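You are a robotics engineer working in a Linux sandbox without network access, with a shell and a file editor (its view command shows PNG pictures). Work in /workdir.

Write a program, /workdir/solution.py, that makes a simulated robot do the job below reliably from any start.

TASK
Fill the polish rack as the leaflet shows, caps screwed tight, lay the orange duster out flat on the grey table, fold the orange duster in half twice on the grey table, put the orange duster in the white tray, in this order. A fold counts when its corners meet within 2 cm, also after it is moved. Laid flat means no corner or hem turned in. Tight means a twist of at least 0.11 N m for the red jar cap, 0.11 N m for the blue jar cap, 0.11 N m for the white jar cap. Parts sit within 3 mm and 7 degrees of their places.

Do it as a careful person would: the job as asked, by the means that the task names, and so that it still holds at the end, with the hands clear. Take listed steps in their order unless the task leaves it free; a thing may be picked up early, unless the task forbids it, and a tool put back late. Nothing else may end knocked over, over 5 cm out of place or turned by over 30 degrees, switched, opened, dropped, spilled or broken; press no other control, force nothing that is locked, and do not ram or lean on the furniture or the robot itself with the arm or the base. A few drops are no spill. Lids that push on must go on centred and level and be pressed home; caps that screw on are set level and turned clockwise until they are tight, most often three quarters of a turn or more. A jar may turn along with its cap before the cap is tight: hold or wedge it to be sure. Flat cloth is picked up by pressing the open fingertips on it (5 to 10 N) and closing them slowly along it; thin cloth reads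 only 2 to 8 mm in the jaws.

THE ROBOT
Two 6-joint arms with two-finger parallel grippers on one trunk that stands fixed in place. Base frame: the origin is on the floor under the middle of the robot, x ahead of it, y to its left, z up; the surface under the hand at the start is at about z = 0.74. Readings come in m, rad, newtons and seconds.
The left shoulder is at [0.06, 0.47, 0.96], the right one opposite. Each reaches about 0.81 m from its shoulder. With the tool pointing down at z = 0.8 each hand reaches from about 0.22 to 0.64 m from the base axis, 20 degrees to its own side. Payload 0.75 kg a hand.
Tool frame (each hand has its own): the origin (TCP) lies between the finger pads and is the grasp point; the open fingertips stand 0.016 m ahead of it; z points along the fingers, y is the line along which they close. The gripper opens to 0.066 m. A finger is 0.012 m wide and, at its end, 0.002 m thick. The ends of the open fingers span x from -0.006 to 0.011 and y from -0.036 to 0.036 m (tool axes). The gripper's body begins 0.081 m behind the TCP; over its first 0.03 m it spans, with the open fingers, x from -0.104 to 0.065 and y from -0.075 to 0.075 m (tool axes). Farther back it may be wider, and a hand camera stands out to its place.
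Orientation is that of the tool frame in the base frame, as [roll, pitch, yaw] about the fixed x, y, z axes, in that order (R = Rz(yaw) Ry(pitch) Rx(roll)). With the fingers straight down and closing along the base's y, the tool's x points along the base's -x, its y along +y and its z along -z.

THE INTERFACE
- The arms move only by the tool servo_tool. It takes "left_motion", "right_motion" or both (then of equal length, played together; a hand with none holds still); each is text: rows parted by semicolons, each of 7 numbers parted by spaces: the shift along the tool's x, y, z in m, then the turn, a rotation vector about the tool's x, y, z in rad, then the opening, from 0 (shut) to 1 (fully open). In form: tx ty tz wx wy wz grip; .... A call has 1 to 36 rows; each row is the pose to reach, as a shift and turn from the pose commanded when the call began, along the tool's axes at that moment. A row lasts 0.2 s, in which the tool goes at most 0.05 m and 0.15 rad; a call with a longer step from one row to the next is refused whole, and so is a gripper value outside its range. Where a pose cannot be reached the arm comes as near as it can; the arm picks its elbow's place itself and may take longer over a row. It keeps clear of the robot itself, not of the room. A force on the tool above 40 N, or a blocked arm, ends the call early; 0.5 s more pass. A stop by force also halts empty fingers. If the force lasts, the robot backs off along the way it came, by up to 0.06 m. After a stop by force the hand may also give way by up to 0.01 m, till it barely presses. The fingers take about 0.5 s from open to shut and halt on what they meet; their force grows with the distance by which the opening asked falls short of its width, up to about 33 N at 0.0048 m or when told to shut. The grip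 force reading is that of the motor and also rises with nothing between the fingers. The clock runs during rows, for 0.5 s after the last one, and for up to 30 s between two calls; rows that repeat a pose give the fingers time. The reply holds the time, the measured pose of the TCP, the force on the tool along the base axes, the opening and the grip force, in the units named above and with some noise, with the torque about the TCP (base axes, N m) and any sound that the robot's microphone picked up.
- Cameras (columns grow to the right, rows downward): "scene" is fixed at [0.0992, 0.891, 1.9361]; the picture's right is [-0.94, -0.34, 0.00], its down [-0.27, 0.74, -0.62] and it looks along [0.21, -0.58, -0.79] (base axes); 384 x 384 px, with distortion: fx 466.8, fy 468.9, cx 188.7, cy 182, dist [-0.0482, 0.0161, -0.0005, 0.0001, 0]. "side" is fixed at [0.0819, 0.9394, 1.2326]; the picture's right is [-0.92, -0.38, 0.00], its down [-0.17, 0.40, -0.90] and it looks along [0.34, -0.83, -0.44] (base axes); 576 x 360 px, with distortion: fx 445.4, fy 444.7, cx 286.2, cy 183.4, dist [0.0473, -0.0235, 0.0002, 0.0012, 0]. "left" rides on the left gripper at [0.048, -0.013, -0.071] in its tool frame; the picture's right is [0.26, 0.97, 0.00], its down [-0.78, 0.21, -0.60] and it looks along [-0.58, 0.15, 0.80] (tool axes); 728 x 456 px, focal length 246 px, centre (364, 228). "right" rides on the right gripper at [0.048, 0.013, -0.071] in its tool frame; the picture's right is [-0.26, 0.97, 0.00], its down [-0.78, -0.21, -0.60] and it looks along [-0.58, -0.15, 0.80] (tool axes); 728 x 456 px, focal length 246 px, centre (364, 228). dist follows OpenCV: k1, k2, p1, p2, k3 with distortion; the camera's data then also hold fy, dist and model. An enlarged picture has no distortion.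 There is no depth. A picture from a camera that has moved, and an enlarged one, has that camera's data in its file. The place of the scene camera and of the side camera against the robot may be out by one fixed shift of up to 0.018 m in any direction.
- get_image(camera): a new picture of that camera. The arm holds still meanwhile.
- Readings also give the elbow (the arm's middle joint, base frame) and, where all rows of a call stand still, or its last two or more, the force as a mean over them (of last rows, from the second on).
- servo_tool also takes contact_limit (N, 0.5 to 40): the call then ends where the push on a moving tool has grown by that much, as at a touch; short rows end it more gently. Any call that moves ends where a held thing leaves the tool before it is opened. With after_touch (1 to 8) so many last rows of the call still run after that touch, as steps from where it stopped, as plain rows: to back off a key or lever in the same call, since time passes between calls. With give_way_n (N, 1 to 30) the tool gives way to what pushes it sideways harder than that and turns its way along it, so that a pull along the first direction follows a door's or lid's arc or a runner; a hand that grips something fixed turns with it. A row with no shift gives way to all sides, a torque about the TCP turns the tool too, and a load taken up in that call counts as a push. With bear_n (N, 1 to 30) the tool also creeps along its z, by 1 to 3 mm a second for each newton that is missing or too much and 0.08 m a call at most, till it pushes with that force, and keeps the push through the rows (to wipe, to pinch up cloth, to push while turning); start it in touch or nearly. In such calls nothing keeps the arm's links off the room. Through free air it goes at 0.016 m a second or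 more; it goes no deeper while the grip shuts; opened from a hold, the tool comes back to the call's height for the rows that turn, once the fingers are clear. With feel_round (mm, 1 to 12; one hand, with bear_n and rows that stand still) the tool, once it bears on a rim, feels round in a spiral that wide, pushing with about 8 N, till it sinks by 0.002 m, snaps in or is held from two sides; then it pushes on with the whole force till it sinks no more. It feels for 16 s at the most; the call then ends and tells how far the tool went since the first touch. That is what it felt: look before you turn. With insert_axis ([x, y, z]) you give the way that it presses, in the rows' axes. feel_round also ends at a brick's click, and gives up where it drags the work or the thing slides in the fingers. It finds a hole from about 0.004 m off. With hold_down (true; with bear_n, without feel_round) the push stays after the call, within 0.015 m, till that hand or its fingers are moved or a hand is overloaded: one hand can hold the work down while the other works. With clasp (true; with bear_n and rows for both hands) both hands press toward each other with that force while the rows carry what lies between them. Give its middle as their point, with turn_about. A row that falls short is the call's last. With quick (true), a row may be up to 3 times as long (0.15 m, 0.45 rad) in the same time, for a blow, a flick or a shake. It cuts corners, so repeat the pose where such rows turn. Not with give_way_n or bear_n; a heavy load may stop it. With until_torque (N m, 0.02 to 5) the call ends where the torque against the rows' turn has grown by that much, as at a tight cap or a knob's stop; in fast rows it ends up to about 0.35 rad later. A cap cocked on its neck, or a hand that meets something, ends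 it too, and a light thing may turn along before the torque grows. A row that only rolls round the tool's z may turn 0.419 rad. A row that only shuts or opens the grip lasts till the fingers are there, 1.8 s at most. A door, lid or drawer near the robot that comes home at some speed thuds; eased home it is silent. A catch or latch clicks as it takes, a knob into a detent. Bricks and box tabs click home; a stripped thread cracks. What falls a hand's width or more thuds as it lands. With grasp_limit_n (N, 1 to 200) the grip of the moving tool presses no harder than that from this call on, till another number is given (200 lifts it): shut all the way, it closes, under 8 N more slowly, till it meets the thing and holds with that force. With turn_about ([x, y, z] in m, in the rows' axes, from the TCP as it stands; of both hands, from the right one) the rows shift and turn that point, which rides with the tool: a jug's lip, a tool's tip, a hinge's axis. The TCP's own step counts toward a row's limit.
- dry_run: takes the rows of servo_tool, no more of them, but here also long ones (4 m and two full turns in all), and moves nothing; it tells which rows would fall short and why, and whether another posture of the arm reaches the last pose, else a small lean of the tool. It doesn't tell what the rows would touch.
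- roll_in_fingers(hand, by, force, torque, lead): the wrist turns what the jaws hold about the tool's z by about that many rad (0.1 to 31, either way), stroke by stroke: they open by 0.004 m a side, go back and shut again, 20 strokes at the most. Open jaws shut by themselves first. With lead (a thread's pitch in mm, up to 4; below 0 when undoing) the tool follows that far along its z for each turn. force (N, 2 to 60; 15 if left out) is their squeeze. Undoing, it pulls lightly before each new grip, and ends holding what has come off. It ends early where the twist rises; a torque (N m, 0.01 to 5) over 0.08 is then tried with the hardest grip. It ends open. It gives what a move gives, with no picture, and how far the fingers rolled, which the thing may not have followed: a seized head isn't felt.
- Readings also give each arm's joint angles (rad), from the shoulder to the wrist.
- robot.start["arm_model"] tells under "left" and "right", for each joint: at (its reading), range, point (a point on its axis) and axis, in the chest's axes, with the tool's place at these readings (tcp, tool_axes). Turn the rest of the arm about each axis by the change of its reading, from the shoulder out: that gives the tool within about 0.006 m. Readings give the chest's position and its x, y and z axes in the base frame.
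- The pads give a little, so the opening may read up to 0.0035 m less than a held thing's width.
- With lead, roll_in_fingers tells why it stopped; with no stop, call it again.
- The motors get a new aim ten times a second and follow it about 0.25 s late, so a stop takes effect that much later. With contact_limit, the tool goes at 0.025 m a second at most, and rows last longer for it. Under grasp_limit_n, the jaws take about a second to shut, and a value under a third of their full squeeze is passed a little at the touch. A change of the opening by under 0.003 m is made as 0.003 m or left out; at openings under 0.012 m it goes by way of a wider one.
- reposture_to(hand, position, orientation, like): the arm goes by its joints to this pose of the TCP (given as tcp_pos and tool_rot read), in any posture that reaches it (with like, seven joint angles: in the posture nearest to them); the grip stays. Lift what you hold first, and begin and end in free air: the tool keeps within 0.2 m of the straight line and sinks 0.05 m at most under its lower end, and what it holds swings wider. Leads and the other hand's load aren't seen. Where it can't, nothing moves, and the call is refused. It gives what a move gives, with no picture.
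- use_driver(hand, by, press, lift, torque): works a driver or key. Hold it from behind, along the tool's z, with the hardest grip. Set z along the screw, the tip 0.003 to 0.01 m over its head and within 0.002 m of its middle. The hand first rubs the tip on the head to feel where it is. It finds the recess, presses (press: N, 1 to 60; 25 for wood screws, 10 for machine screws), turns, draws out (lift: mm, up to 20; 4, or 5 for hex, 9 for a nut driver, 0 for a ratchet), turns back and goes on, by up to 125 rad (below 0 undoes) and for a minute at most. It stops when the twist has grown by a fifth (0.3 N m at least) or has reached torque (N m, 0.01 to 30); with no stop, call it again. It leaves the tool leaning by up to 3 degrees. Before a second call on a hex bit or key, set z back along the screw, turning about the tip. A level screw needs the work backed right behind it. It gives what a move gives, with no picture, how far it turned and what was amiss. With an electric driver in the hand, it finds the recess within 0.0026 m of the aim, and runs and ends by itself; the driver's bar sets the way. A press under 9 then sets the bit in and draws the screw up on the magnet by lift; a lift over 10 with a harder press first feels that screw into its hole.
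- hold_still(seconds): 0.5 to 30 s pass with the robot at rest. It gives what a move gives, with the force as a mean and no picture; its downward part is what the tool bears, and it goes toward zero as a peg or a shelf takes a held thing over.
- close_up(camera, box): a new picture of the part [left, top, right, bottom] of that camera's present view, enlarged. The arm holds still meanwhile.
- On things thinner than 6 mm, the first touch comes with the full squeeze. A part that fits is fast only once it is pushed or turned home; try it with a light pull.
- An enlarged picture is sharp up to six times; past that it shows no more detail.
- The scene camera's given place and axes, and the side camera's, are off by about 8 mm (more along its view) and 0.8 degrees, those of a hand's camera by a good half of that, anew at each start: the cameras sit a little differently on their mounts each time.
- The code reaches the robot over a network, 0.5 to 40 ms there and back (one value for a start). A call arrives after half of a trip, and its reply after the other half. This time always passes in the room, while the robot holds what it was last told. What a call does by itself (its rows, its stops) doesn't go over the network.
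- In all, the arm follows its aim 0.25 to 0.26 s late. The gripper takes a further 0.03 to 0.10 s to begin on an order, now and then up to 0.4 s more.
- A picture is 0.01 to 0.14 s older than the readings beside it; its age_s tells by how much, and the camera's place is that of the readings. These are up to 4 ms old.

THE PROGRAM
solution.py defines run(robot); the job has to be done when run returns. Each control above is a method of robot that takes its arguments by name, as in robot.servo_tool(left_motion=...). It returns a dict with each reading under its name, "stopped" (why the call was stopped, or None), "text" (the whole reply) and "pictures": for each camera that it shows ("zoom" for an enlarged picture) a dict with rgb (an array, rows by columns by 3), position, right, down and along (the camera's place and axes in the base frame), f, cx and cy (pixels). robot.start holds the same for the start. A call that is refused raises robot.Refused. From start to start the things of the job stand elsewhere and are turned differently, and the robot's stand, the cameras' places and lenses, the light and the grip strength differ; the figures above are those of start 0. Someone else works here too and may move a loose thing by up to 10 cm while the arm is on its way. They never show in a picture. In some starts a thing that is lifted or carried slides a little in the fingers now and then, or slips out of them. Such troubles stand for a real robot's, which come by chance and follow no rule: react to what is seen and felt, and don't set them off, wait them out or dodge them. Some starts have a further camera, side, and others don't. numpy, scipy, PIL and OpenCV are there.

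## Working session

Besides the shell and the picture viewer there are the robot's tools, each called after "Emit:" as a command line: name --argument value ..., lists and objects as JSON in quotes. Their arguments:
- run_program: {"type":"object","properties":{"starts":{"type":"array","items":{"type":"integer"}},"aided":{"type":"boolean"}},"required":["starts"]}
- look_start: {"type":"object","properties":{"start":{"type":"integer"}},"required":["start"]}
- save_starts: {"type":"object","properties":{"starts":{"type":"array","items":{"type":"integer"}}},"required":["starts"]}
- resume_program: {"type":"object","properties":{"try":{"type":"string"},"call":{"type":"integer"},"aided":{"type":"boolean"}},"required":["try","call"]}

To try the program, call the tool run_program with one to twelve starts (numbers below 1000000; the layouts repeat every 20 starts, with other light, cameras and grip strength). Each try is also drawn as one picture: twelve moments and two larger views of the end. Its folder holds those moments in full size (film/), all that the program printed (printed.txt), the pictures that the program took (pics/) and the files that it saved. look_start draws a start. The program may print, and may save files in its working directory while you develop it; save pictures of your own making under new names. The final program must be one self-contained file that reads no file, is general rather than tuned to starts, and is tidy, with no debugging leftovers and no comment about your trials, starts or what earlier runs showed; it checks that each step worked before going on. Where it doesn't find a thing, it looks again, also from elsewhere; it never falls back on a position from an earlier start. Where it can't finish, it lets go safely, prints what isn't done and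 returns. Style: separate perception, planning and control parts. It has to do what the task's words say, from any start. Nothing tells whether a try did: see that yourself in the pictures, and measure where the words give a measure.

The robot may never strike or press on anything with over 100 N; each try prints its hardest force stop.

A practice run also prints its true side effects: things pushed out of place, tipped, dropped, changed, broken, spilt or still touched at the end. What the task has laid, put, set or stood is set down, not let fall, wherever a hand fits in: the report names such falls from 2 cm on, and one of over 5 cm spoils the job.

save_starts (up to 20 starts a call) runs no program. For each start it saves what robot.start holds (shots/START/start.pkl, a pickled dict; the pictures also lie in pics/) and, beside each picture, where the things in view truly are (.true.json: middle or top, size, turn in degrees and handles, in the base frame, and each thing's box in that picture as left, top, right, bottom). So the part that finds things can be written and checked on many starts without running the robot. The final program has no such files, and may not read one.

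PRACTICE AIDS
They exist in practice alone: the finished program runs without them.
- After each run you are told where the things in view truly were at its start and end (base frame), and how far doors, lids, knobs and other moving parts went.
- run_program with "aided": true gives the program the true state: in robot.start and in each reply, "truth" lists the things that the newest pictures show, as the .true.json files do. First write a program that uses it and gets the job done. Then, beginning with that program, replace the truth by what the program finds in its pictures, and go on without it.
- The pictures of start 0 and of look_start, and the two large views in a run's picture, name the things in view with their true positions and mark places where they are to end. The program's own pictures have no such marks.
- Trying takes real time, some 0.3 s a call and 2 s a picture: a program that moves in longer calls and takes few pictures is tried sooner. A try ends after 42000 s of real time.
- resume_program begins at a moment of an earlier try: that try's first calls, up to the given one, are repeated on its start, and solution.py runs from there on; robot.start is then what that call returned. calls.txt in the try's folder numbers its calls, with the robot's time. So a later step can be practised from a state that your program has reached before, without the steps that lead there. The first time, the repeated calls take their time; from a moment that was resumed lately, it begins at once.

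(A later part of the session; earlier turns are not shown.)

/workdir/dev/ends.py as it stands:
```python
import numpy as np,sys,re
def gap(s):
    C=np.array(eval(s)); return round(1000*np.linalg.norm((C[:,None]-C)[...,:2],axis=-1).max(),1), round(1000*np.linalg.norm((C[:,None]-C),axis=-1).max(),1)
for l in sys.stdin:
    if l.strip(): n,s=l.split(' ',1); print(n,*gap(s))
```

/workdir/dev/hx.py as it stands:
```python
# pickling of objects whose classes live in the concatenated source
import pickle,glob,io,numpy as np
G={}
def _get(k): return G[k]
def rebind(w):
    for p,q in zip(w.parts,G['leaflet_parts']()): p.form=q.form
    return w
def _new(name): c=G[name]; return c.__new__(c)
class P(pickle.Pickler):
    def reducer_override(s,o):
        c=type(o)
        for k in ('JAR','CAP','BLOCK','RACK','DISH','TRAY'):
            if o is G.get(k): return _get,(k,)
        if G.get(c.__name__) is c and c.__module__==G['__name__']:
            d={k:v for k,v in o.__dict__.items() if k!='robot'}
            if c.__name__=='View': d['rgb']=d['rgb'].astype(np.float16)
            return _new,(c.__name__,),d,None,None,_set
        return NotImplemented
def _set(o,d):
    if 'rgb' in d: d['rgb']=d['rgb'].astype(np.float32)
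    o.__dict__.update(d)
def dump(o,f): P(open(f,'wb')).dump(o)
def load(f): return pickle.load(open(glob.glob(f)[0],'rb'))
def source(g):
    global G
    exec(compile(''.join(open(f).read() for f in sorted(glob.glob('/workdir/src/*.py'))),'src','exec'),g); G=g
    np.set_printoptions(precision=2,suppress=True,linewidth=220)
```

Emit:
run_program --starts '[667,668,669,670,671,672,673,674,675,676,677,678]'

```text
start 667: the program ran to its end; ended at 1353 s after 736 calls; force stops 0; side effects: none; picture: runs/132_start667/film.png
truly, at the start (base frame, m): coarse compound jar middle [0.485, 0.348, 0.773], turned -90.0 degrees; fine compound jar middle [0.485, 0.286, 0.773], turned -90.0 degrees; finish compound jar middle [0.492, 0.459, 0.771], turned 99.0 degrees; rough sanding block middle [0.45, 0.193, 0.774], turned -90.0 degrees; smooth sanding block middle [0.45, 0.239, 0.774], turned -90.0 degrees; red jar cap middle [0.415, 0.286, 0.753], turned 90.0 degrees; blue jar cap middle [0.406, 0.444, 0.753], turned -120.0 degrees; white jar cap middle [0.43, 0.389, 0.753], turned -86.0 degrees; orange duster middle [0.408, -0.352, 0.764], its own corners [[0.422, -0.334, 0.747], [0.479, -0.415, 0.75], [0.459, -0.319, 0.789], [0.319, -0.239, 0.782]], 32% lying open; grey table top [0.648, -0.005, 0.74], turned -90.0 degrees; linen tray top [0.708, -0.382, 0.744], turned -71.0 degrees; hard rubber board middle [0.51, 0.305, 0.743], turned -90.0 degrees; blue dish middle [0.435, -0.36, 0.755], turned -92.0 degrees; beech polish rack middle [0.58, 0.305, 0.759], turned -90.0 degrees
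truly, at the end (base frame, m): coarse compound jar middle [0.587, 0.401, 0.783], turned -93.0 degrees; fine compound jar middle [0.587, 0.341, 0.783], turned -93.0 degrees; finish compound jar middle [0.586, 0.281, 0.783], turned -2.0 degrees; rough sanding block middle [0.587, 0.232, 0.784], turned -91.0 degrees; smooth sanding block middle [0.586, 0.192, 0.784], turned -90.0 degrees; red jar cap middle [0.587, 0.401, 0.806], turned -77.0 degrees; blue jar cap middle [0.587, 0.341, 0.806], turned 57.0 degrees; white jar cap middle [0.586, 0.281, 0.806], turned 93.0 degrees; orange duster middle [0.715, -0.383, 0.756], its own corners [[0.631, -0.333, 0.753], [0.632, -0.335, 0.769], [0.645, -0.343, 0.769], [0.643, -0.334, 0.748]], 28% lying open; grey table top [0.648, -0.005, 0.74], turned -90.0 degrees; linen tray top [0.707, -0.381, 0.744], turned -72.0 degrees; blue dish middle [0.435, -0.36, 0.755], turned -92.0 degrees
Trying again, as the right hand has no good hold of the duster.
The rack is filled and the folded duster is in the tray.

start 668: the program ran to its end; ended at 2459 s after 1251 calls; force stops 0; side effects: none; picture: runs/132_start668/film.png
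truly, at the start (base frame, m): coarse compound jar middle [0.435, 0.398, 0.773], turned -90.0 degrees; fine compound jar middle [0.435, 0.336, 0.773], turned -90.0 degrees; finish compound jar middle [0.447, 0.494, 0.773], turned -64.0 degrees; rough sanding block middle [0.4, 0.243, 0.774], turned -90.0 degrees; smooth sanding block middle [0.4, 0.289, 0.774], turned -90.0 degrees; red jar cap middle [0.365, 0.336, 0.753], turned 90.0 degrees; blue jar cap middle [0.319, 0.5, 0.751], turned 70.0 degrees; white jar cap middle [0.379, 0.425, 0.753], turned 113.0 degrees; orange duster middle [0.38, -0.173, 0.764], its own corners [[0.394, -0.155, 0.747], [0.452, -0.235, 0.75], [0.43, -0.139, 0.789], [0.29, -0.061, 0.782]], 32% lying open; grey table top [0.598, 0.045, 0.74], turned -90.0 degrees; linen tray top [0.65, -0.311, 0.744], turned -96.0 degrees; blue dish middle [0.408, -0.18, 0.755], turned -91.0 degrees; hard rubber board middle [0.46, 0.355, 0.743], turned -90.0 degrees; beech polish rack middle [0.53, 0.355, 0.759], turned -90.0 degrees
truly, at the end (base frame, m): coarse compound jar middle [0.533, 0.452, 0.783], turned -2.0 degrees; fine compound jar middle [0.534, 0.392, 0.783], turned -92.0 degrees; finish compound jar middle [0.534, 0.332, 0.783], turned -92.0 degrees; rough sanding block middle [0.534, 0.284, 0.784], turned -90.0 degrees; smooth sanding block middle [0.534, 0.244, 0.784], turned -90.0 degrees; red jar cap middle [0.533, 0.452, 0.806], turned -77.0 degrees; blue jar cap middle [0.534, 0.392, 0.806], turned 105.0 degrees; white jar cap middle [0.534, 0.332, 0.806], turned -69.0 degrees; orange duster middle [0.649, -0.315, 0.756], its own corners [[0.588, -0.244, 0.752], [0.583, -0.244, 0.768], [0.599, -0.246, 0.769], [0.595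, -0.248, 0.747]], 28% lying open; grey table top [0.598, 0.045, 0.74], turned -90.0 degrees; linen tray top [0.646, -0.308, 0.744], turned -96.0 degrees; hard rubber board middle [0.46, 0.355, 0.743], turned -90.0 degrees; beech polish rack middle [0.529, 0.356, 0.759], turned -90.0 degrees
Trying again, as the fingers met something on their way to the blue cap.
Laying the duster out again, as its corners came apart on the way into the tray.
Trying again, as the left hand has no good hold of the duster.
Trying again, as the right hand has no good hold of the duster.
Trying again, as the right hand has no good hold of the duster.
Laying the duster out again, as its corners do not meet.
Laying the duster out again, as its corners do not meet.
Laying the duster out again, as its corners do not meet.
The rack is filled and the folded duster is in the tray.

start 669: the program ran to its end; ended at 3505 s after 1685 calls; force stops 0; side effects: none; picture: runs/132_start669/film.png
truly, at the start (base frame, m): coarse compound jar middle [0.485, 0.348, 0.773], turned -90.0 degrees; fine compound jar middle [0.485, 0.286, 0.773], turned -90.0 degrees; finish compound jar middle [0.485, 0.41, 0.773], turned -90.0 degrees; rough sanding block middle [0.45, 0.193, 0.774], turned -90.0 degrees; smooth sanding block middle [0.361, 0.422, 0.768], turned 2.0 degrees; red jar cap middle [0.415, 0.286, 0.753], turned 90.0 degrees; blue jar cap middle [0.424, 0.406, 0.753], turned -122.0 degrees; white jar cap middle [0.415, 0.348, 0.753], turned 90.0 degrees; orange duster middle [0.411, -0.347, 0.764], its own corners [[0.425, -0.328, 0.747], [0.483, -0.409, 0.75], [0.461, -0.313, 0.789], [0.321, -0.235, 0.782]], 32% lying open; grey table top [0.648, -0.005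, 0.74], turned -90.0 degrees; linen tray top [0.708, -0.369, 0.744], turned -101.0 degrees; hard rubber board middle [0.51, 0.305, 0.743], turned -90.0 degrees; beech polish rack middle [0.58, 0.305, 0.759], turned -90.0 degrees
truly, at the end (base frame, m): coarse compound jar middle [0.583, 0.401, 0.783], turned -93.0 degrees; fine compound jar middle [0.582, 0.341, 0.783], turned -93.0 degrees; finish compound jar middle [0.581, 0.281, 0.783], turned 177.0 degrees; rough sanding block middle [0.58, 0.233, 0.784], turned -91.0 degrees; smooth sanding block middle [0.579, 0.193, 0.784], turned 89.0 degrees; red jar cap middle [0.583, 0.401, 0.806], turned -78.0 degrees; blue jar cap middle [0.582, 0.341, 0.806], turned 55.0 degrees; white jar cap middle [0.581, 0.281, 0.806], turned -93.0 degrees; orange duster middle [0.718, -0.37, 0.756], its own corners [[0.673, -0.287, 0.752], [0.672, -0.29, 0.771], [0.686, -0.294, 0.769], [0.677, -0.29, 0.747]], 28% lying open; grey table top [0.648, -0.005, 0.74], turned -90.0 degrees; linen tray top [0.709, -0.368, 0.744], turned -101.0 degrees; blue dish middle [0.439, -0.354, 0.755], turned -91.0 degrees
Laying the duster out again, as the duster is not within the tray's walls.
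Laying the duster out again, as its corners came apart on the way into the tray.
Trying again, as the left hand has no good hold of the duster.
Trying again, as the right hand has no good hold of the duster.
Laying the duster out again, as its corners do not meet.
Laying the duster out again, as its corners do not meet.
Laying the duster out again, as its corners do not meet.
Laying the duster out again, as its corners do not meet.
Trying again, as the left hand has no good hold of the duster.
The rack is filled and the folded duster is in the tray.

start 670: the program ran to its end; ended at 3332 s after 1596 calls; force stops 1, the hardest at 40 N; side effects: none; picture: runs/132_start670/film.png
truly, at the start (base frame, m): coarse compound jar middle [0.435, 0.398, 0.773], turned -90.0 degrees; fine compound jar middle [0.435, 0.336, 0.773], turned -90.0 degrees; finish compound jar middle [0.435, 0.46, 0.773], turned -90.0 degrees; rough sanding block middle [0.4, 0.243, 0.774], turned -90.0 degrees; smooth sanding block middle [0.4, 0.289, 0.774], turned -90.0 degrees; red jar cap middle [0.365, 0.336, 0.753], turned 90.0 degrees; blue jar cap middle [0.366, 0.486, 0.753], turned 161.0 degrees; white jar cap middle [0.365, 0.398, 0.753], turned 90.0 degrees; orange duster middle [0.376, -0.31, 0.764], its own corners [[0.39, -0.293, 0.747], [0.445, -0.376, 0.75], [0.427, -0.279, 0.789], [0.291, -0.194, 0.782]], 32% lying open; grey table top [0.598, 0.045, 0.74], turned -90.0 degrees; linen tray top [0.659, -0.33, 0.744], turned -84.0 degrees; blue dish middle [0.403, -0.319, 0.755], turned -94.0 degrees
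truly, at the end (base frame, m): coarse compound jar middle [0.538, 0.451, 0.783], turned -92.0 degrees; fine compound jar middle [0.537, 0.39, 0.783], turned -90.0 degrees; finish compound jar middle [0.537, 0.331, 0.783], turned 177.0 degrees; rough sanding block middle [0.536, 0.283, 0.784], turned -91.0 degrees; smooth sanding block middle [0.539, 0.24, 0.788], turned -91.0 degrees; red jar cap middle [0.538, 0.451, 0.806], turned -92.0 degrees; blue jar cap middle [0.537, 0.39, 0.806], turned -35.0 degrees; white jar cap middle [0.537, 0.331, 0.806], turned -94.0 degrees; orange duster middle [0.672, -0.341, 0.756], its own corners [[0.592, -0.288, 0.764], [0.609, -0.284, 0.77], [0.603, -0.284, 0.747], [0.598, -0.284, 0.752]], 28% lying open; grey table top [0.598, 0.045, 0.74], turned -90.0 degrees; linen tray top [0.659, -0.332, 0.744], turned -83.0 degrees; blue dish middle [0.403, -0.319, 0.755], turned -94.0 degrees; hard rubber board middle [0.461, 0.355, 0.743], turned -90.0 degrees; beech polish rack middle [0.532, 0.355, 0.759], turned -90.0 degrees
Trying again, as the right hand has no good hold of the duster.
Laying the duster out again, as its corners do not meet.
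Laying the duster out again, as its corners came apart on the way into the tray.
Trying again, as the left hand has no good hold of the duster.
Laying the duster out again, as its corners do not meet.
Trying again, as the right hand has no good hold of the duster.
Trying again, as a move with the duster was cut short.
Laying the duster out again, as its corners do not meet.
Trying again, as the left hand has no good hold of the duster.
Trying again, as the left hand has no good hold of the duster.
Laying the duster out again, as its corners do not meet.
Laying the duster out again, as its corners do not meet.
The rack is filled and the folded duster is in the tray.

start 671: the program ran to its end; ended at 1080 s after 675 calls; force stops 0; side effects: none; picture: runs/132_start671/film.png
truly, at the start (base frame, m): coarse compound jar middle [0.485, 0.348, 0.773], turned -90.0 degrees; fine compound jar middle [0.485, 0.286, 0.773], turned -90.0 degrees; finish compound jar middle [0.356, 0.437, 0.77], turned 83.0 degrees; rough sanding block middle [0.45, 0.193, 0.774], turned -90.0 degrees; smooth sanding block middle [0.45, 0.239, 0.774], turned -90.0 degrees; red jar cap middle [0.415, 0.286, 0.753], turned 90.0 degrees; blue jar cap middle [0.415, 0.41, 0.753], turned 90.0 degrees; white jar cap middle [0.415, 0.348, 0.753], turned 90.0 degrees; orange duster middle [0.405, -0.29, 0.764], its own corners [[0.419, -0.271, 0.747], [0.478, -0.351, 0.75], [0.455, -0.255, 0.789], [0.313, -0.179, 0.782]], 32% lying open; grey table top [0.648, -0.005, 0.74], turned -90.0 degrees; linen tray top [0.695, -0.361, 0.744], turned -99.0 degrees; blue dish middle [0.433, -0.297, 0.755], turned -90.0 degrees; hard rubber board middle [0.51, 0.305, 0.743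], turned -90.0 degrees; beech polish rack middle [0.58, 0.305, 0.759], turned -90.0 degrees; white tray middle [0.695, -0.361, 0.752], turned -99.0 degrees
truly, at the end (base frame, m): coarse compound jar middle [0.585, 0.401, 0.783], turned -93.0 degrees; fine compound jar middle [0.585, 0.341, 0.783], turned -93.0 degrees; finish compound jar middle [0.584, 0.281, 0.783], turned -3.0 degrees; rough sanding block middle [0.583, 0.234, 0.784], turned -90.0 degrees; smooth sanding block middle [0.583, 0.193, 0.784], turned -91.0 degrees; red jar cap middle [0.585, 0.401, 0.806], turned -78.0 degrees; blue jar cap middle [0.585, 0.341, 0.806], turned -106.0 degrees; white jar cap middle [0.584, 0.281, 0.806], turned -94.0 degrees; orange duster middle [0.702, -0.374, 0.756], its own corners [[0.653, -0.298, 0.747], [0.658, -0.305, 0.773], [0.64, -0.303, 0.763], [0.646, -0.296, 0.753]], 28% lying open; grey table top [0.648, -0.005, 0.74], turned -90.0 degrees; linen tray top [0.695, -0.359, 0.744], turned -98.0 degrees; blue dish middle [0.434, -0.297, 0.755], turned -90.0 degrees
Trying again, as the rack is not where it was.
Trying again, as the right hand has no good hold of the duster.
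The rack is filled and the folded duster is in the tray.

start 672: the program ran to its end; ended at 1701 s after 923 calls; force stops 0; side effects: none; picture: runs/132_start672/film.png
truly, at the start (base frame, m): coarse compound jar middle [0.435, 0.298, 0.773], turned -90.0 degrees; fine compound jar middle [0.435, 0.236, 0.773], turned -90.0 degrees; finish compound jar middle [0.308, 0.334, 0.77], turned 165.0 degrees; rough sanding block middle [0.4, 0.143, 0.774], turned -90.0 degrees; smooth sanding block middle [0.317, 0.408, 0.768], turned -57.0 degrees; red jar cap middle [0.365, 0.236, 0.753], turned 90.0 degrees; blue jar cap middle [0.379, 0.411, 0.751], turned -79.0 degrees; white jar cap middle [0.365, 0.298, 0.753], turned 90.0 degrees; orange duster middle [0.384, -0.404, 0.764], its own corners [[0.398, -0.385, 0.747], [0.457, -0.465, 0.75], [0.434, -0.369, 0.789], [0.293, -0.292, 0.782]], 31% lying open; grey table top [0.598, -0.055, 0.74], turned -90.0 degrees; linen tray top [0.657, -0.419, 0.744], turned -97.0 degrees; blue dish middle [0.412, -0.41, 0.755], turned -91.0 degrees; hard rubber board middle [0.46, 0.255, 0.743], turned -90.0 degrees; beech polish rack middle [0.53, 0.255, 0.759], turned -90.0 degrees
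truly, at the end (base frame, m): coarse compound jar middle [0.536, 0.35, 0.783], turned -91.0 degrees; fine compound jar middle [0.536, 0.291, 0.783], turned -93.0 degrees; finish compound jar middle [0.536, 0.231, 0.783], turned 178.0 degrees; rough sanding block middle [0.535, 0.183, 0.784], turned -91.0 degrees; smooth sanding block middle [0.535, 0.143, 0.784], turned -90.0 degrees; red jar cap middle [0.536, 0.35, 0.806], turned -62.0 degrees; blue jar cap middle [0.536, 0.291, 0.806], turned 39.0 degrees; white jar cap middle [0.536, 0.231, 0.806], turned -64.0 degrees; orange duster middle [0.67, -0.426, 0.756], its own corners [[0.618, -0.354, 0.747], [0.624, -0.354, 0.771], [0.606, -0.354, 0.76], [0.613, -0.351, 0.752]], 28% lying open; grey table top [0.598, -0.055, 0.74], turned -90.0 degrees; linen tray top [0.658, -0.417, 0.744], turned -97.0 degrees; blue dish middle [0.412, -0.41, 0.755], turned -91.0 degrees
Trying again, as the way with the coarse jar was cut short.
Laying the duster out again, as its corners came apart on the way into the tray.
The rack is filled and the folded duster is in the tray.

start 673: the program ran to its end; ended at 2310 s after 1182 calls; force stops 1, the hardest at 40 N; side effects: none; picture: runs/132_start673/film.png
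truly, at the start (base frame, m): coarse compound jar middle [0.485, 0.348, 0.773], turned -90.0 degrees; fine compound jar middle [0.485, 0.286, 0.773], turned -90.0 degrees; finish compound jar middle [0.475, 0.443, 0.773], turned -74.0 degrees; rough sanding block middle [0.45, 0.193, 0.774], turned -90.0 degrees; smooth sanding block middle [0.45, 0.239, 0.774], turned -90.0 degrees; red jar cap middle [0.415, 0.286, 0.753], turned 90.0 degrees; blue jar cap middle [0.382, 0.419, 0.753], turned -94.0 degrees; white jar cap middle [0.415, 0.348, 0.753], turned 90.0 degrees; orange duster middle [0.42, -0.316, 0.764], its own corners [[0.431, -0.296, 0.747], [0.499, -0.368, 0.75], [0.465, -0.276, 0.789], [0.316, -0.217, 0.782]], 32% lying open; grey table top [0.648, -0.005, 0.74], turned -90.0 degrees; linen tray top [0.7, -0.362, 0.744], turned -95.0 degrees; blue dish middle [0.448, -0.319, 0.755], turned -83.0 degrees; hard rubber board middle [0.51, 0.305, 0.743], turned -90.0 degrees; beech polish rack middle [0.58, 0.305, 0.759], turned -90.0 degrees; white tray middle [0.7, -0.362, 0.752], turned -95.0 degrees
truly, at the end (base frame, m): coarse compound jar middle [0.587, 0.401, 0.783], turned -93.0 degrees; fine compound jar middle [0.586, 0.341, 0.783], turned -93.0 degrees; finish compound jar middle [0.585, 0.281, 0.783], turned -94.0 degrees; rough sanding block middle [0.584, 0.232, 0.784], turned -91.0 degrees; smooth sanding block middle [0.583, 0.193, 0.784], turned -91.0 degrees; red jar cap middle [0.587, 0.401, 0.806], turned -78.0 degrees; blue jar cap middle [0.586, 0.341, 0.806], turned -14.0 degrees; white jar cap middle [0.585, 0.281, 0.806], turned -94.0 degrees; orange duster middle [0.71, -0.368, 0.756], its own corners [[0.657, -0.294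, 0.747], [0.653, -0.292, 0.752], [0.647, -0.298, 0.764], [0.664, -0.298, 0.767]], 28% lying open; grey table top [0.648, -0.005, 0.74], turned -90.0 degrees; linen tray top [0.699, -0.361, 0.744], turned -95.0 degrees; blue dish middle [0.452, -0.318, 0.755], turned -84.0 degrees
Trying again, as the right hand has no good hold of the duster.
Trying again, as the right hand has no good hold of the duster.
Laying the duster out again, as its corners came apart on the way into the tray.
Trying again, as the right hand has no good hold of the duster.
Trying again, as the left hand has no good hold of the duster.
Trying again, as the right hand has no good hold of the duster.
Trying again, as a move with the duster was cut short.
Trying again, as the right hand has no good hold of the duster.
Trying again, as the right hand has no good hold of the duster.
Trying again, as the left hand has no good hold of the duster.
Trying again, as the right hand has no good hold of the duster.
Trying again, as the left hand has no good hold of the duster.
Trying again, as the left hand has no good hold of the duster.
The rack is filled and the folded duster is in the tray.

start 674: the program ran to its end; ended at 4984 s after 2376 calls; force stops 0; side effects: none; picture: runs/132_start674/film.png
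truly, at the start (base frame, m): coarse compound jar middle [0.435, 0.298, 0.773], turned -90.0 degrees; fine compound jar middle [0.435, 0.236, 0.773], turned -90.0 degrees; finish compound jar middle [0.375, 0.415, 0.77], turned -27.0 degrees; rough sanding block middle [0.4, 0.143, 0.774], turned -90.0 degrees; smooth sanding block middle [0.4, 0.189, 0.774], turned -90.0 degrees; red jar cap middle [0.365, 0.236, 0.753], turned 90.0 degrees; blue jar cap middle [0.316, 0.41, 0.751], turned 109.0 degrees; white jar cap middle [0.365, 0.298, 0.753], turned 90.0 degrees; orange duster middle [0.372, -0.37, 0.764], its own corners [[0.384, -0.35, 0.747], [0.448, -0.427, 0.75], [0.42, -0.332, 0.789], [0.274, -0.264, 0.782]], 32% lying open; grey table top [0.598, -0.055, 0.74], turned -90.0 degrees; linen tray top [0.648, -0.439, 0.744], turned -82.0 degrees; hard rubber board middle [0.46, 0.255, 0.743], turned -90.0 degrees; beech polish rack middle [0.53, 0.255, 0.759], turned -90.0 degrees; blue dish middle [0.4, -0.375, 0.755], turned -87.0 degrees
truly, at the end (base frame, m): coarse compound jar middle [0.537, 0.35, 0.783], turned -93.0 degrees; fine compound jar middle [0.536, 0.29, 0.783], turned -93.0 degrees; finish compound jar middle [0.535, 0.23, 0.783], turned -93.0 degrees; rough sanding block middle [0.534, 0.182, 0.784], turned -91.0 degrees; smooth sanding block middle [0.535, 0.142, 0.784], turned -91.0 degrees; red jar cap middle [0.537, 0.35, 0.806], turned 163.0 degrees; blue jar cap middle [0.536, 0.29, 0.806], turned 165.0 degrees; white jar cap middle [0.535, 0.23, 0.806], turned -93.0 degrees; orange duster middle [0.656, -0.441, 0.755], its own corners [[0.584, -0.387, 0.747], [0.574, -0.389, 0.751], [0.571, -0.395, 0.762], [0.587, -0.396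, 0.768]], 28% lying open; grey table top [0.598, -0.055, 0.74], turned -90.0 degrees; linen tray top [0.649, -0.436, 0.744], turned -82.0 degrees; blue dish middle [0.398, -0.373, 0.755], turned -87.0 degrees
Laying the duster out again, as its corners do not meet.
Laying the duster out again, as its corners came apart on the way into the tray.
Laying the duster out again, as its corners came apart on the way into the tray.
Laying the duster out again, as its corners do not meet.
Trying again, as the left hand has no good hold of the duster.
Laying the duster out again, as its corners came apart on the way into the tray.
Laying the duster out again, as its corners do not meet.
Trying again, as the left hand has no good hold of the duster.
Trying again, as the left hand has no good hold of the duster.
Laying the duster out again, as its corners do not meet.
Laying the duster out again, as its corners came apart on the way into the tray.
Trying again, as the right hand has no good hold of the duster.
Trying again, as the right hand has no good hold of the duster.
Trying again, as the right hand has no good hold of the duster.
Laying the duster out again, as its corners do not meet.
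Trying again, as the left hand has no good hold of the duster.
Laying the duster out again, as its corners came apart on the way into the tray.
Laying the duster out again, as its corners came apart on the way into the tray.
Trying again, as the left hand has no good hold of the duster.
The rack is filled and the folded duster is in the tray.

start 675: the program ran to its end; ended at 1311 s after 766 calls; force stops 0; side effects: none; picture: runs/132_start675/film.png
truly, at the start (base frame, m): coarse compound jar middle [0.435, 0.298, 0.773], turned -90.0 degrees; fine compound jar middle [0.435, 0.236, 0.773], turned -90.0 degrees; finish compound jar middle [0.362, 0.421, 0.77], turned -20.0 degrees; rough sanding block middle [0.4, 0.143, 0.774], turned -90.0 degrees; smooth sanding block middle [0.4, 0.189, 0.774], turned -90.0 degrees; red jar cap middle [0.365, 0.236, 0.753], turned 90.0 degrees; blue jar cap middle [0.317, 0.35, 0.751], turned -76.0 degrees; white jar cap middle [0.365, 0.298, 0.753], turned 90.0 degrees; orange duster middle [0.369, -0.401, 0.764], its own corners [[0.384, -0.383, 0.747], [0.437, -0.467, 0.75], [0.421, -0.37, 0.789], [0.285, -0.284, 0.782]], 31% lying open; grey table top [0.598, -0.055, 0.74], turned -90.0 degrees; linen tray top [0.653, -0.422, 0.744], turned -98.0 degrees; blue dish middle [0.396, -0.409, 0.755], turned -94.0 degrees; hard rubber board middle [0.46, 0.255, 0.743], turned -90.0 degrees; beech polish rack middle [0.53, 0.255, 0.759], turned -90.0 degrees
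truly, at the end (base frame, m): coarse compound jar middle [0.537, 0.35, 0.783], turned -93.0 degrees; fine compound jar middle [0.536, 0.291, 0.783], turned -92.0 degrees; finish compound jar middle [0.536, 0.23, 0.783], turned -93.0 degrees; rough sanding block middle [0.535, 0.183, 0.784], turned -91.0 degrees; smooth sanding block middle [0.535, 0.143, 0.784], turned -91.0 degrees; red jar cap middle [0.537, 0.35, 0.806], turned -63.0 degrees; blue jar cap middle [0.536, 0.291, 0.806], turned 103.0 degrees; white jar cap middle [0.536, 0.23, 0.806], turned -78.0 degrees; orange duster middle [0.658, -0.426, 0.756], its own corners [[0.609, -0.349, 0.747], [0.6, -0.347, 0.752], [0.596, -0.353, 0.759], [0.613, -0.358, 0.766]], 28% lying open; grey table top [0.598, -0.055, 0.74], turned -90.0 degrees; linen tray top [0.648, -0.418, 0.744], turned -97.0 degrees; blue dish middle [0.396, -0.409, 0.755], turned -94.0 degrees
Trying again, as the right hand has no good hold of the duster.
Laying the duster out again, as its corners came apart on the way into the tray.
Trying again, as the right hand has no good hold of the duster.
The rack is filled and the folded duster is in the tray.

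start 676: the program ran to its end; ended at 1043 s after 646 calls; force stops 0; side effects: none; picture: runs/132_start676/film.png
truly, at the start (base frame, m): coarse compound jar middle [0.435, 0.398, 0.773], turned -90.0 degrees; fine compound jar middle [0.435, 0.336, 0.773], turned -90.0 degrees; finish compound jar middle [0.435, 0.46, 0.773], turned -90.0 degrees; rough sanding block middle [0.4, 0.243, 0.774], turned -90.0 degrees; smooth sanding block middle [0.4, 0.289, 0.774], turned -90.0 degrees; red jar cap middle [0.365, 0.336, 0.753], turned 90.0 degrees; blue jar cap middle [0.371, 0.494, 0.753], turned 118.0 degrees; white jar cap middle [0.345, 0.422, 0.753], turned 76.0 degrees; orange duster middle [0.375, -0.292, 0.764], its own corners [[0.389, -0.274, 0.747], [0.447, -0.354, 0.75], [0.425, -0.258, 0.789], [0.285, -0.18, 0.782]], 31% lying open; grey table top [0.598, 0.045, 0.74], turned -90.0 degrees; linen tray top [0.646, -0.308, 0.744], turned -88.0 degrees; blue dish middle [0.402, -0.299, 0.755], turned -91.0 degrees; hard rubber board middle [0.46, 0.355, 0.743], turned -90.0 degrees; beech polish rack middle [0.53, 0.355, 0.759], turned -90.0 degrees; white tray middle [0.646, -0.308, 0.752], turned -88.0 degrees
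truly, at the end (base frame, m): coarse compound jar middle [0.537, 0.451, 0.783], turned -93.0 degrees; fine compound jar middle [0.537, 0.391, 0.783], turned -92.0 degrees; finish compound jar middle [0.537, 0.331, 0.783], turned 178.0 degrees; rough sanding block middle [0.537, 0.283, 0.784], turned -91.0 degrees; smooth sanding block middle [0.537, 0.243, 0.784], turned -90.0 degrees; red jar cap middle [0.537, 0.451, 0.806], turned -77.0 degrees; blue jar cap middle [0.537, 0.391, 0.806], turned -77.0 degrees; white jar cap middle [0.537, 0.331, 0.806], turned -106.0 degrees; orange duster middle [0.655, -0.31, 0.756], its own corners [[0.599, -0.242, 0.747], [0.589, -0.241, 0.752], [0.585, -0.242, 0.759], [0.601, -0.243, 0.769]], 28% lying open; grey table top [0.598, 0.045, 0.74], turned -90.0 degrees; linen tray top [0.647, -0.309, 0.744], turned -89.0 degrees; hard rubber board middle [0.461, 0.355, 0.743], turned -90.0 degrees; blue dish middle [0.404, -0.298, 0.755], turned -91.0 degrees; beech polish rack middle [0.532, 0.355, 0.759], turned -90.0 degrees
Trying again, as the coarse jar sits askew in the fingers.
The rack is filled and the folded duster is in the tray.

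start 677: the program ran to its end; ended at 2137 s after 1130 calls; force stops 0; side effects: none; picture: runs/132_start677/film.png
truly, at the start (base frame, m): coarse compound jar middle [0.435, 0.298, 0.773], turned -90.0 degrees; fine compound jar middle [0.435, 0.236, 0.773], turned -90.0 degrees; finish compound jar middle [0.43, 0.389, 0.773], turned 95.0 degrees; rough sanding block middle [0.4, 0.143, 0.774], turned -90.0 degrees; smooth sanding block middle [0.4, 0.189, 0.774], turned -90.0 degrees; red jar cap middle [0.365, 0.236, 0.753], turned 90.0 degrees; blue jar cap middle [0.315, 0.414, 0.747], turned 138.0 degrees; white jar cap middle [0.351, 0.34, 0.753], turned -15.0 degrees; orange duster middle [0.357, -0.366, 0.764], its own corners [[0.37, -0.347, 0.747], [0.433, -0.423, 0.75], [0.405, -0.328, 0.789], [0.259, -0.261, 0.782]], 31% lying open; grey table top [0.598, -0.055, 0.74], turned -90.0 degrees; linen tray top [0.638, -0.409, 0.744], turned -90.0 degrees; hard rubber board middle [0.46, 0.255, 0.743], turned -90.0 degrees; blue dish middle [0.385, -0.371, 0.755], turned -87.0 degrees; beech polish rack middle [0.53, 0.255, 0.759], turned -90.0 degrees; white tray middle [0.638, -0.409, 0.752], turned -90.0 degrees
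truly, at the end (base frame, m): coarse compound jar middle [0.529, 0.351, 0.783], turned -91.0 degrees; fine compound jar middle [0.53, 0.291, 0.783], turned -91.0 degrees; finish compound jar middle [0.532, 0.23, 0.783], turned 91.0 degrees; rough sanding block middle [0.532, 0.183, 0.784], turned -89.0 degrees; smooth sanding block middle [0.534, 0.143, 0.784], turned -89.0 degrees; red jar cap middle [0.529, 0.351, 0.806], turned -61.0 degrees; blue jar cap middle [0.53, 0.291, 0.806], turned -43.0 degrees; white jar cap middle [0.532, 0.23, 0.806], turned 167.0 degrees; orange duster middle [0.639, -0.419, 0.755], its own corners [[0.572, -0.358, 0.747], [0.564, -0.358, 0.756], [0.562, -0.363, 0.761], [0.578, -0.361, 0.767]], 28% lying open; grey table top [0.598, -0.055, 0.74], turned -90.0 degrees; linen tray top [0.64, -0.409, 0.744], turned -90.0 degrees; blue dish middle [0.385, -0.37, 0.755], turned -87.0 degrees
Laying the duster out again, as its corners do not meet.
Trying again, as the left hand has no good hold of the duster.
Trying again, as the right hand has no good hold of the duster.
Trying again, as the right hand has no good hold of the duster.
Laying the duster out again, as its corners came apart on the way into the tray.
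Trying again, as the right hand has no good hold of the duster.
Trying again, as the right hand has no good hold of the duster.
The rack is filled and the folded duster is in the tray.

start 678: the program ran to its end; ended at 1020 s after 628 calls; force stops 0; side effects: none; picture: runs/132_start678/film.png
truly, at the start (base frame, m): coarse compound jar middle [0.485, 0.348, 0.773], turned -90.0 degrees; fine compound jar middle [0.485, 0.286, 0.773], turned -90.0 degrees; finish compound jar middle [0.495, 0.43, 0.773], turned 155.0 degrees; rough sanding block middle [0.45, 0.193, 0.774], turned -90.0 degrees; smooth sanding block middle [0.45, 0.239, 0.774], turned -90.0 degrees; red jar cap middle [0.415, 0.286, 0.753], turned 90.0 degrees; blue jar cap middle [0.361, 0.345, 0.751], turned -148.0 degrees; white jar cap middle [0.415, 0.348, 0.753], turned 90.0 degrees; orange duster middle [0.432, -0.251, 0.764], its own corners [[0.448, -0.234, 0.747], [0.498, -0.319, 0.75], [0.486, -0.222, 0.789], [0.353, -0.131, 0.782]], 31% lying open; grey table top [0.648, -0.005, 0.74], turned -90.0 degrees; linen tray top [0.71, -0.387, 0.744], turned -87.0 degrees; blue dish middle [0.459, -0.26, 0.755], turned -97.0 degrees; hard rubber board middle [0.51, 0.305, 0.743], turned -90.0 degrees; beech polish rack middle [0.58, 0.305, 0.759], turned -90.0 degrees
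truly, at the end (base frame, m): coarse compound jar middle [0.588, 0.401, 0.783], turned -93.0 degrees; fine compound jar middle [0.587, 0.341, 0.783], turned -93.0 degrees; finish compound jar middle [0.586, 0.281, 0.783], turned 87.0 degrees; rough sanding block middle [0.586, 0.233, 0.784], turned -91.0 degrees; smooth sanding block middle [0.585, 0.193, 0.784], turned -91.0 degrees; red jar cap middle [0.588, 0.401, 0.806], turned -76.0 degrees; blue jar cap middle [0.587, 0.341, 0.806], turned -17.0 degrees; white jar cap middle [0.586, 0.281, 0.806], turned -108.0 degrees; orange duster middle [0.723, -0.397, 0.756], its own corners [[0.658, -0.335, 0.747], [0.663, -0.343, 0.772], [0.645, -0.343, 0.762], [0.649, -0.333, 0.755]], 29% lying open; grey table top [0.648, -0.005, 0.74], turned -90.0 degrees; linen tray top [0.713, -0.383, 0.744], turned -87.0 degrees; hard rubber board middle [0.511, 0.305, 0.743], turned -90.0 degrees
The rack is filled and the folded duster is in the tray.
```

```bash
cd /workdir; python3 dev/ends.py <<'E'
667 [[0.631, -0.333, 0.753], [0.632, -0.335, 0.769], [0.645, -0.343, 0.769], [0.643, -0.334, 0.748]]
668 [[0.588, -0.244, 0.752], [0.583, -0.244, 0.768], [0.599, -0.246, 0.769], [0.595, -0.248, 0.747]]
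669 [[0.673, -0.287, 0.752], [0.672, -0.29, 0.771], [0.686, -0.294, 0.769], [0.677, -0.29, 0.747]]
670 [[0.592, -0.288, 0.764], [0.609, -0.284, 0.77], [0.603, -0.284, 0.747], [0.598, -0.284, 0.752]]
671 [[0.653, -0.298, 0.747], [0.658, -0.305, 0.773], [0.64, -0.303, 0.763], [0.646, -0.296, 0.753]]
672 [[0.618, -0.354, 0.747], [0.624, -0.354, 0.771], [0.606, -0.354, 0.76], [0.613, -0.351, 0.752]]
673 [[0.657, -0.294, 0.747], [0.653, -0.292, 0.752], [0.647, -0.298, 0.764], [0.664, -0.298, 0.767]]
674 [[0.584, -0.387, 0.747], [0.574, -0.389, 0.751], [0.571, -0.395, 0.762], [0.587, -0.396, 0.768]]
675 [[0.609, -0.349, 0.747], [0.6, -0.347, 0.752], [0.596, -0.353, 0.759], [0.613, -0.358, 0.766]]
676 [[0.599, -0.242, 0.747], [0.589, -0.241, 0.752], [0.585, -0.242, 0.759], [0.601, -0.243, 0.769]]
677 [[0.572, -0.358, 0.747], [0.564, -0.358, 0.756], [0.562, -0.363, 0.761], [0.578, -0.361, 0.767]]
678 [[0.658, -0.335, 0.747], [0.663, -0.343, 0.772], [0.645, -0.343, 0.762], [0.649, -0.333, 0.755]]
E
cat dev/mont.py; grep -n "" runs/132_start670/calls.txt | sed -n 385,450p | cut -c1-150; ls runs/132_start670/pics | grep png | sed -n 70,105p | tr '\n' ' '
```

```text
667 17.2 23.7
668 16.1 24.5
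669 14.8 24.5
670 17.5 23.8
671 18.1 27.4
672 18.0 24.7
673 17.0 21.6
674 16.0 23.0
675 17.7 22.0
676 16.0 22.1
677 16.1 21.1
678 18.0 26.7
import sys,glob,cv2,numpy as np
run,a,b=sys.argv[1],int(sys.argv[2]),int(sys.argv[3])
fs=[f for f in sorted(glob.glob('/workdir/runs/%s*/pics/*.png'%run),key=lambda f:int(f.split('/')[-1].split('_')[0])) if a<=int(f.split('/')[-1].split('_')[0])<=b]
print(len(fs)); ims=[]
for f in fs[:24]:
    im=cv2.resize(cv2.imread(f),(420,263),interpolation=cv2.INTER_AREA); cv2.putText(im,f.split('/')[-1][:-4],(4,16),0,.55,(0,255,255),2); ims.append(im)
while len(ims)%4: ims.append(ims[0]*0)
cv2.imwrite('/workdir/view/m.png',np.vstack([np.hstack(ims[i:i+4]) for i in range(0,len(ims),4)]))
385:385 567.8 s close_up
386:386 568.8 s servo_tool
387:387 569.8 s servo_tool
388:388 570.9 s servo_tool
389:389 572.0 s servo_tool
390:390 573.0 s servo_tool
391:391 574.1 s servo_tool
392:392 575.2 s servo_tool
393:393 575.2 s close_up
394:394 576.2 s servo_tool
395:395 577.6 s servo_tool
396:396 578.7 s servo_tool
397:397 579.8 s servo_tool
398:398 580.9 s servo_tool
399:399 582.1 s servo_tool
400:400 582.1 s close_up
401:401 582.1 s get_image
402:402 583.2 s servo_tool
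403:403 584.1 s servo_tool
404:404 589.8 s servo_tool
405:405 591.0 s servo_tool
406:406 591.9 s servo_tool
407:407 591.9 s close_up
408:408 593.5 s servo_tool
409:409 594.5 s servo_tool
410:410 595.2 s servo_tool
411:411 596.3 s servo_tool
412:412 596.3 s get_image
413:413 596.4 s close_up
414:414 600.8 s servo_tool
415:415 600.8 s get_image
416:416 604.7 s servo_tool
417:417 604.7 s get_image
418:418 606.9 s servo_tool
419:419 606.9 s get_image
420:420 610.5 s servo_tool
421:421 610.5 s get_image
422:422 612.5 s servo_tool
423:423 612.5 s get_image
424:424 616.9 s servo_tool
425:425 616.9 s get_image
426:426 622.1 s servo_tool
427:427 623.2 s servo_tool
428:428 625.4 s servo_tool
429:429 627.7 s servo_tool
430:430 633.5 s servo_tool
431:431 637.5 s servo_tool
432:432 638.6 s servo_tool
433:433 640.0 s servo_tool
434:434 644.0 s servo_tool
435:435 647.0 s servo_tool
436:436 647.0 s get_image
437:437 651.7 s servo_tool
438:438 654.2 s servo_tool
439:439 654.3 s get_image
440:440 660.1 s servo_tool
441:441 660.9 s servo_tool
442:442 662.0 s servo_tool
443:443 663.1 s servo_tool
444:444 664.0 s servo_tool
445:445 665.0 s servo_tool
446:446 665.9 s servo_tool
447:447 667.0 s servo_tool
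448:448 674.3 s servo_tool
449:449 678.7 s servo_tool
450:450 683.9 s servo_tool
1177_left.png 1181_zoom.png 1185_zoom.png 1189_right.png 1191_right.png 1195_left.png 119_zoom.png 120_left.png 1210_right.png 1212_left.png 1222_right.png 1224_left.png 1236_right.png 1238_left.png 1251_right.png 1253_left.png 1265_right.png 1268_left.png 1281_right.png 1284_left.png 128_zoom.png 1299_right.png 1301_left.png 1309_left.png 1316_right.png 1318_left.png 1320_right.png 1323_right.png 1331_right.png 1333_left.png 1337_zoom.png 1341_zoom.png 1345_right.png 1347_right.png 1349_left.png 134_left.png 
```

View /workdir/runs/132_start670/film.png

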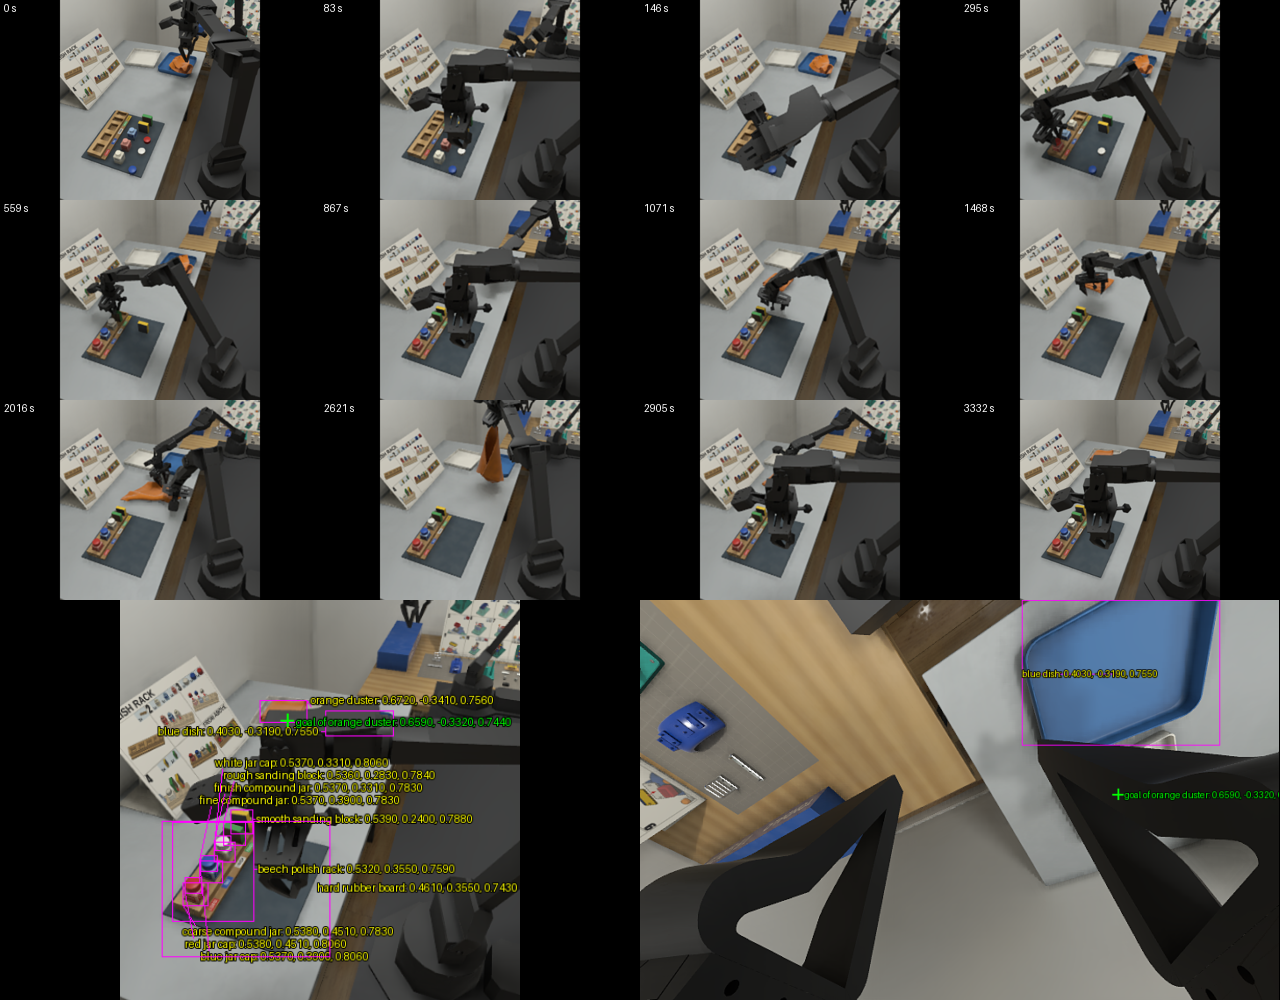

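```bash
cd /workdir && cat dev/t80.py | head -40; ls runs/132_start670/pics | grep png | sort -n | awk -F_ '$1>395 && $1<480' | tr '\n' ' '; ls runs/132_start670/film; head -c 600 runs/132_start670/pics/$(ls runs/132_start670/pics | grep json | sort -n | tail -1); grep -v -E "^[0-9]+ [0-9.]+ s (servo_tool|get_image|close_up)$" runs/132_start670/calls.txt | head
```

```text
"""re-creates calibration, surveys and gate views of a final-build try from its pics: t80.py RUNDIR..."""
import sys,glob,json,pickle,os; sys.path.insert(0,'/workdir/dev')
import hx; hx.source(globals())
from PIL import Image
S0=pickle.load(open(glob.glob('/workdir/shots/*/start.pkl')[0],'rb'))
def picture(f):
    p=json.load(open(f[:-4]+'.json')); p['rgb']=np.array(Image.open(f).convert('RGB')); return p
def view(f,arm):
    p=picture(f); arm.reported=camera_pose(p)@inv(arm.mount); arm.joints=arm.inverse(arm.reported); return View(p,arm)
def main(d):
    F=sorted([f for f in glob.glob(d+'/pics/*.png') if '/000_' not in f],key=lambda f:int(os.path.basename(f).split('_')[0])); kind=[f[:-4].split('_')[-1] for f in F]
    L,R=Arm('left',S0),Arm('right',S0); A={'left':L,'right':R}
    g=RACK.guesses(view(F[0],L),[0.5,.35,MAT],.28)[0]; r=RACK.spot(view(F[1],L),g); frames={RACK:rack_pose(*r[:2,3],bearing(r[:3,0]))}
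    k1=kind.index('right')
    def sight(arm,fs,pat,free,S):
        m=[9]
        for f in fs:
            v=view(f,arm); fr=pat.spot(v,frames[pat])
            if fr is not None: S.append((v,pat,v.project(apply(fr,pat.marks)))); m=calibrate(arm,S,frames,free)
        return len(S),np.sort(m)[-2:].round(1)
    a=sight(L,F[2:12],RACK,RACK,[]); S=[]; b=sight(R,F[12:k1],RACK,None,S)
    k2=kind.index('zoom',k1); v=view(F[k2-1],R); ray=v.camera[:3,:3]@inv(R.mount)[:3,:3]@SIGHT_LINE; frames[DISH]=find_tray(v,DISH,v.eye+ray*(TABLE-v.eye[2])/ray[2],.15)
    k3=k2
    while k3<k2+7 and picture(F[k3])['position'][1]<frames[DISH][1,3]+.22: k3+=1
    c=sight(R,F[k2:k3],DISH,DISH,S); print(d,a,b,c,flush=True)
    k4=kind.index('right',k3); os.makedirs(d+'/v',exist_ok=True); n=lambda k:int(os.path.basename(F[k]).split('_')[0])
    for k in range(k4,len(F)-1):
        if kind[k]=='zoom'==kind[k+1]:
            j=k-1
            while n(j)-n(j-1)<=4 and k-j<2: j-=1
            vs=[view(F[i],A[kind[i]]) for i in range(j,k)]; st=Spread(vs,TABLE+.012); tray=n(k)-n(max([i for i in range(k) if kind[i]=='zoom']))<45
            if tray: st=Spread(vs,TABLE+.016)
            t=st.axis(heading(np.pi/2-.1)); o=t+np.cross(Z,t); corner=st.outline[np.argmax(st.outline@o)]-.004*o-.002*Z
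            V=[min((view(F[i],arm) for arm in(L,R)),key=lambda v:norm(v.project(corner+.008*Z)-PICTURE/2)) for i in(k,k+1)]
            hx.dump((list(zip((20,110),V)),None,corner,t,'tow' if tray else 'shove'),d+'/v/%04di.ins'%n(k))
    pickle.dump((L.errors,R.errors),open(d+'/errors.pkl','wb'))
if __name__=='__main__':
    for d in sys.argv[1:]:
        try: main(d)
        except Exception as e: print(d,'FAILED',repr(e))
402_zoom.png 409_zoom.png 410_left.png 421_zoom.png 426_left.png 427_zoom.png 429_zoom.png 437_zoom.png 444_zoom.png 445_left.png 452_zoom.png 457_left.png 458_zoom.png 460_left.png 462_right.png 464_right.png 466_right.png 468_right.png 470_right.png 00_0s.png
01_83s.png
02_146s.png
03_295s.png
04_559s.png
05_867s.png
06_1071s.png
07_1468s.png
08_2016s.png
09_2621s.png
10_2905s.png
11_3332s.png
{"position": [0.4286, -0.3065, 1.1024], "right": [-0.146, 0.9865, -0.0747], "down": [0.9342, 0.1623, 0.3177], "along": [0.3256, -0.0234, -0.9453], "f": 246.2, "cx": 364.0, "cy": 228.0, "age_s": 0.032}
```

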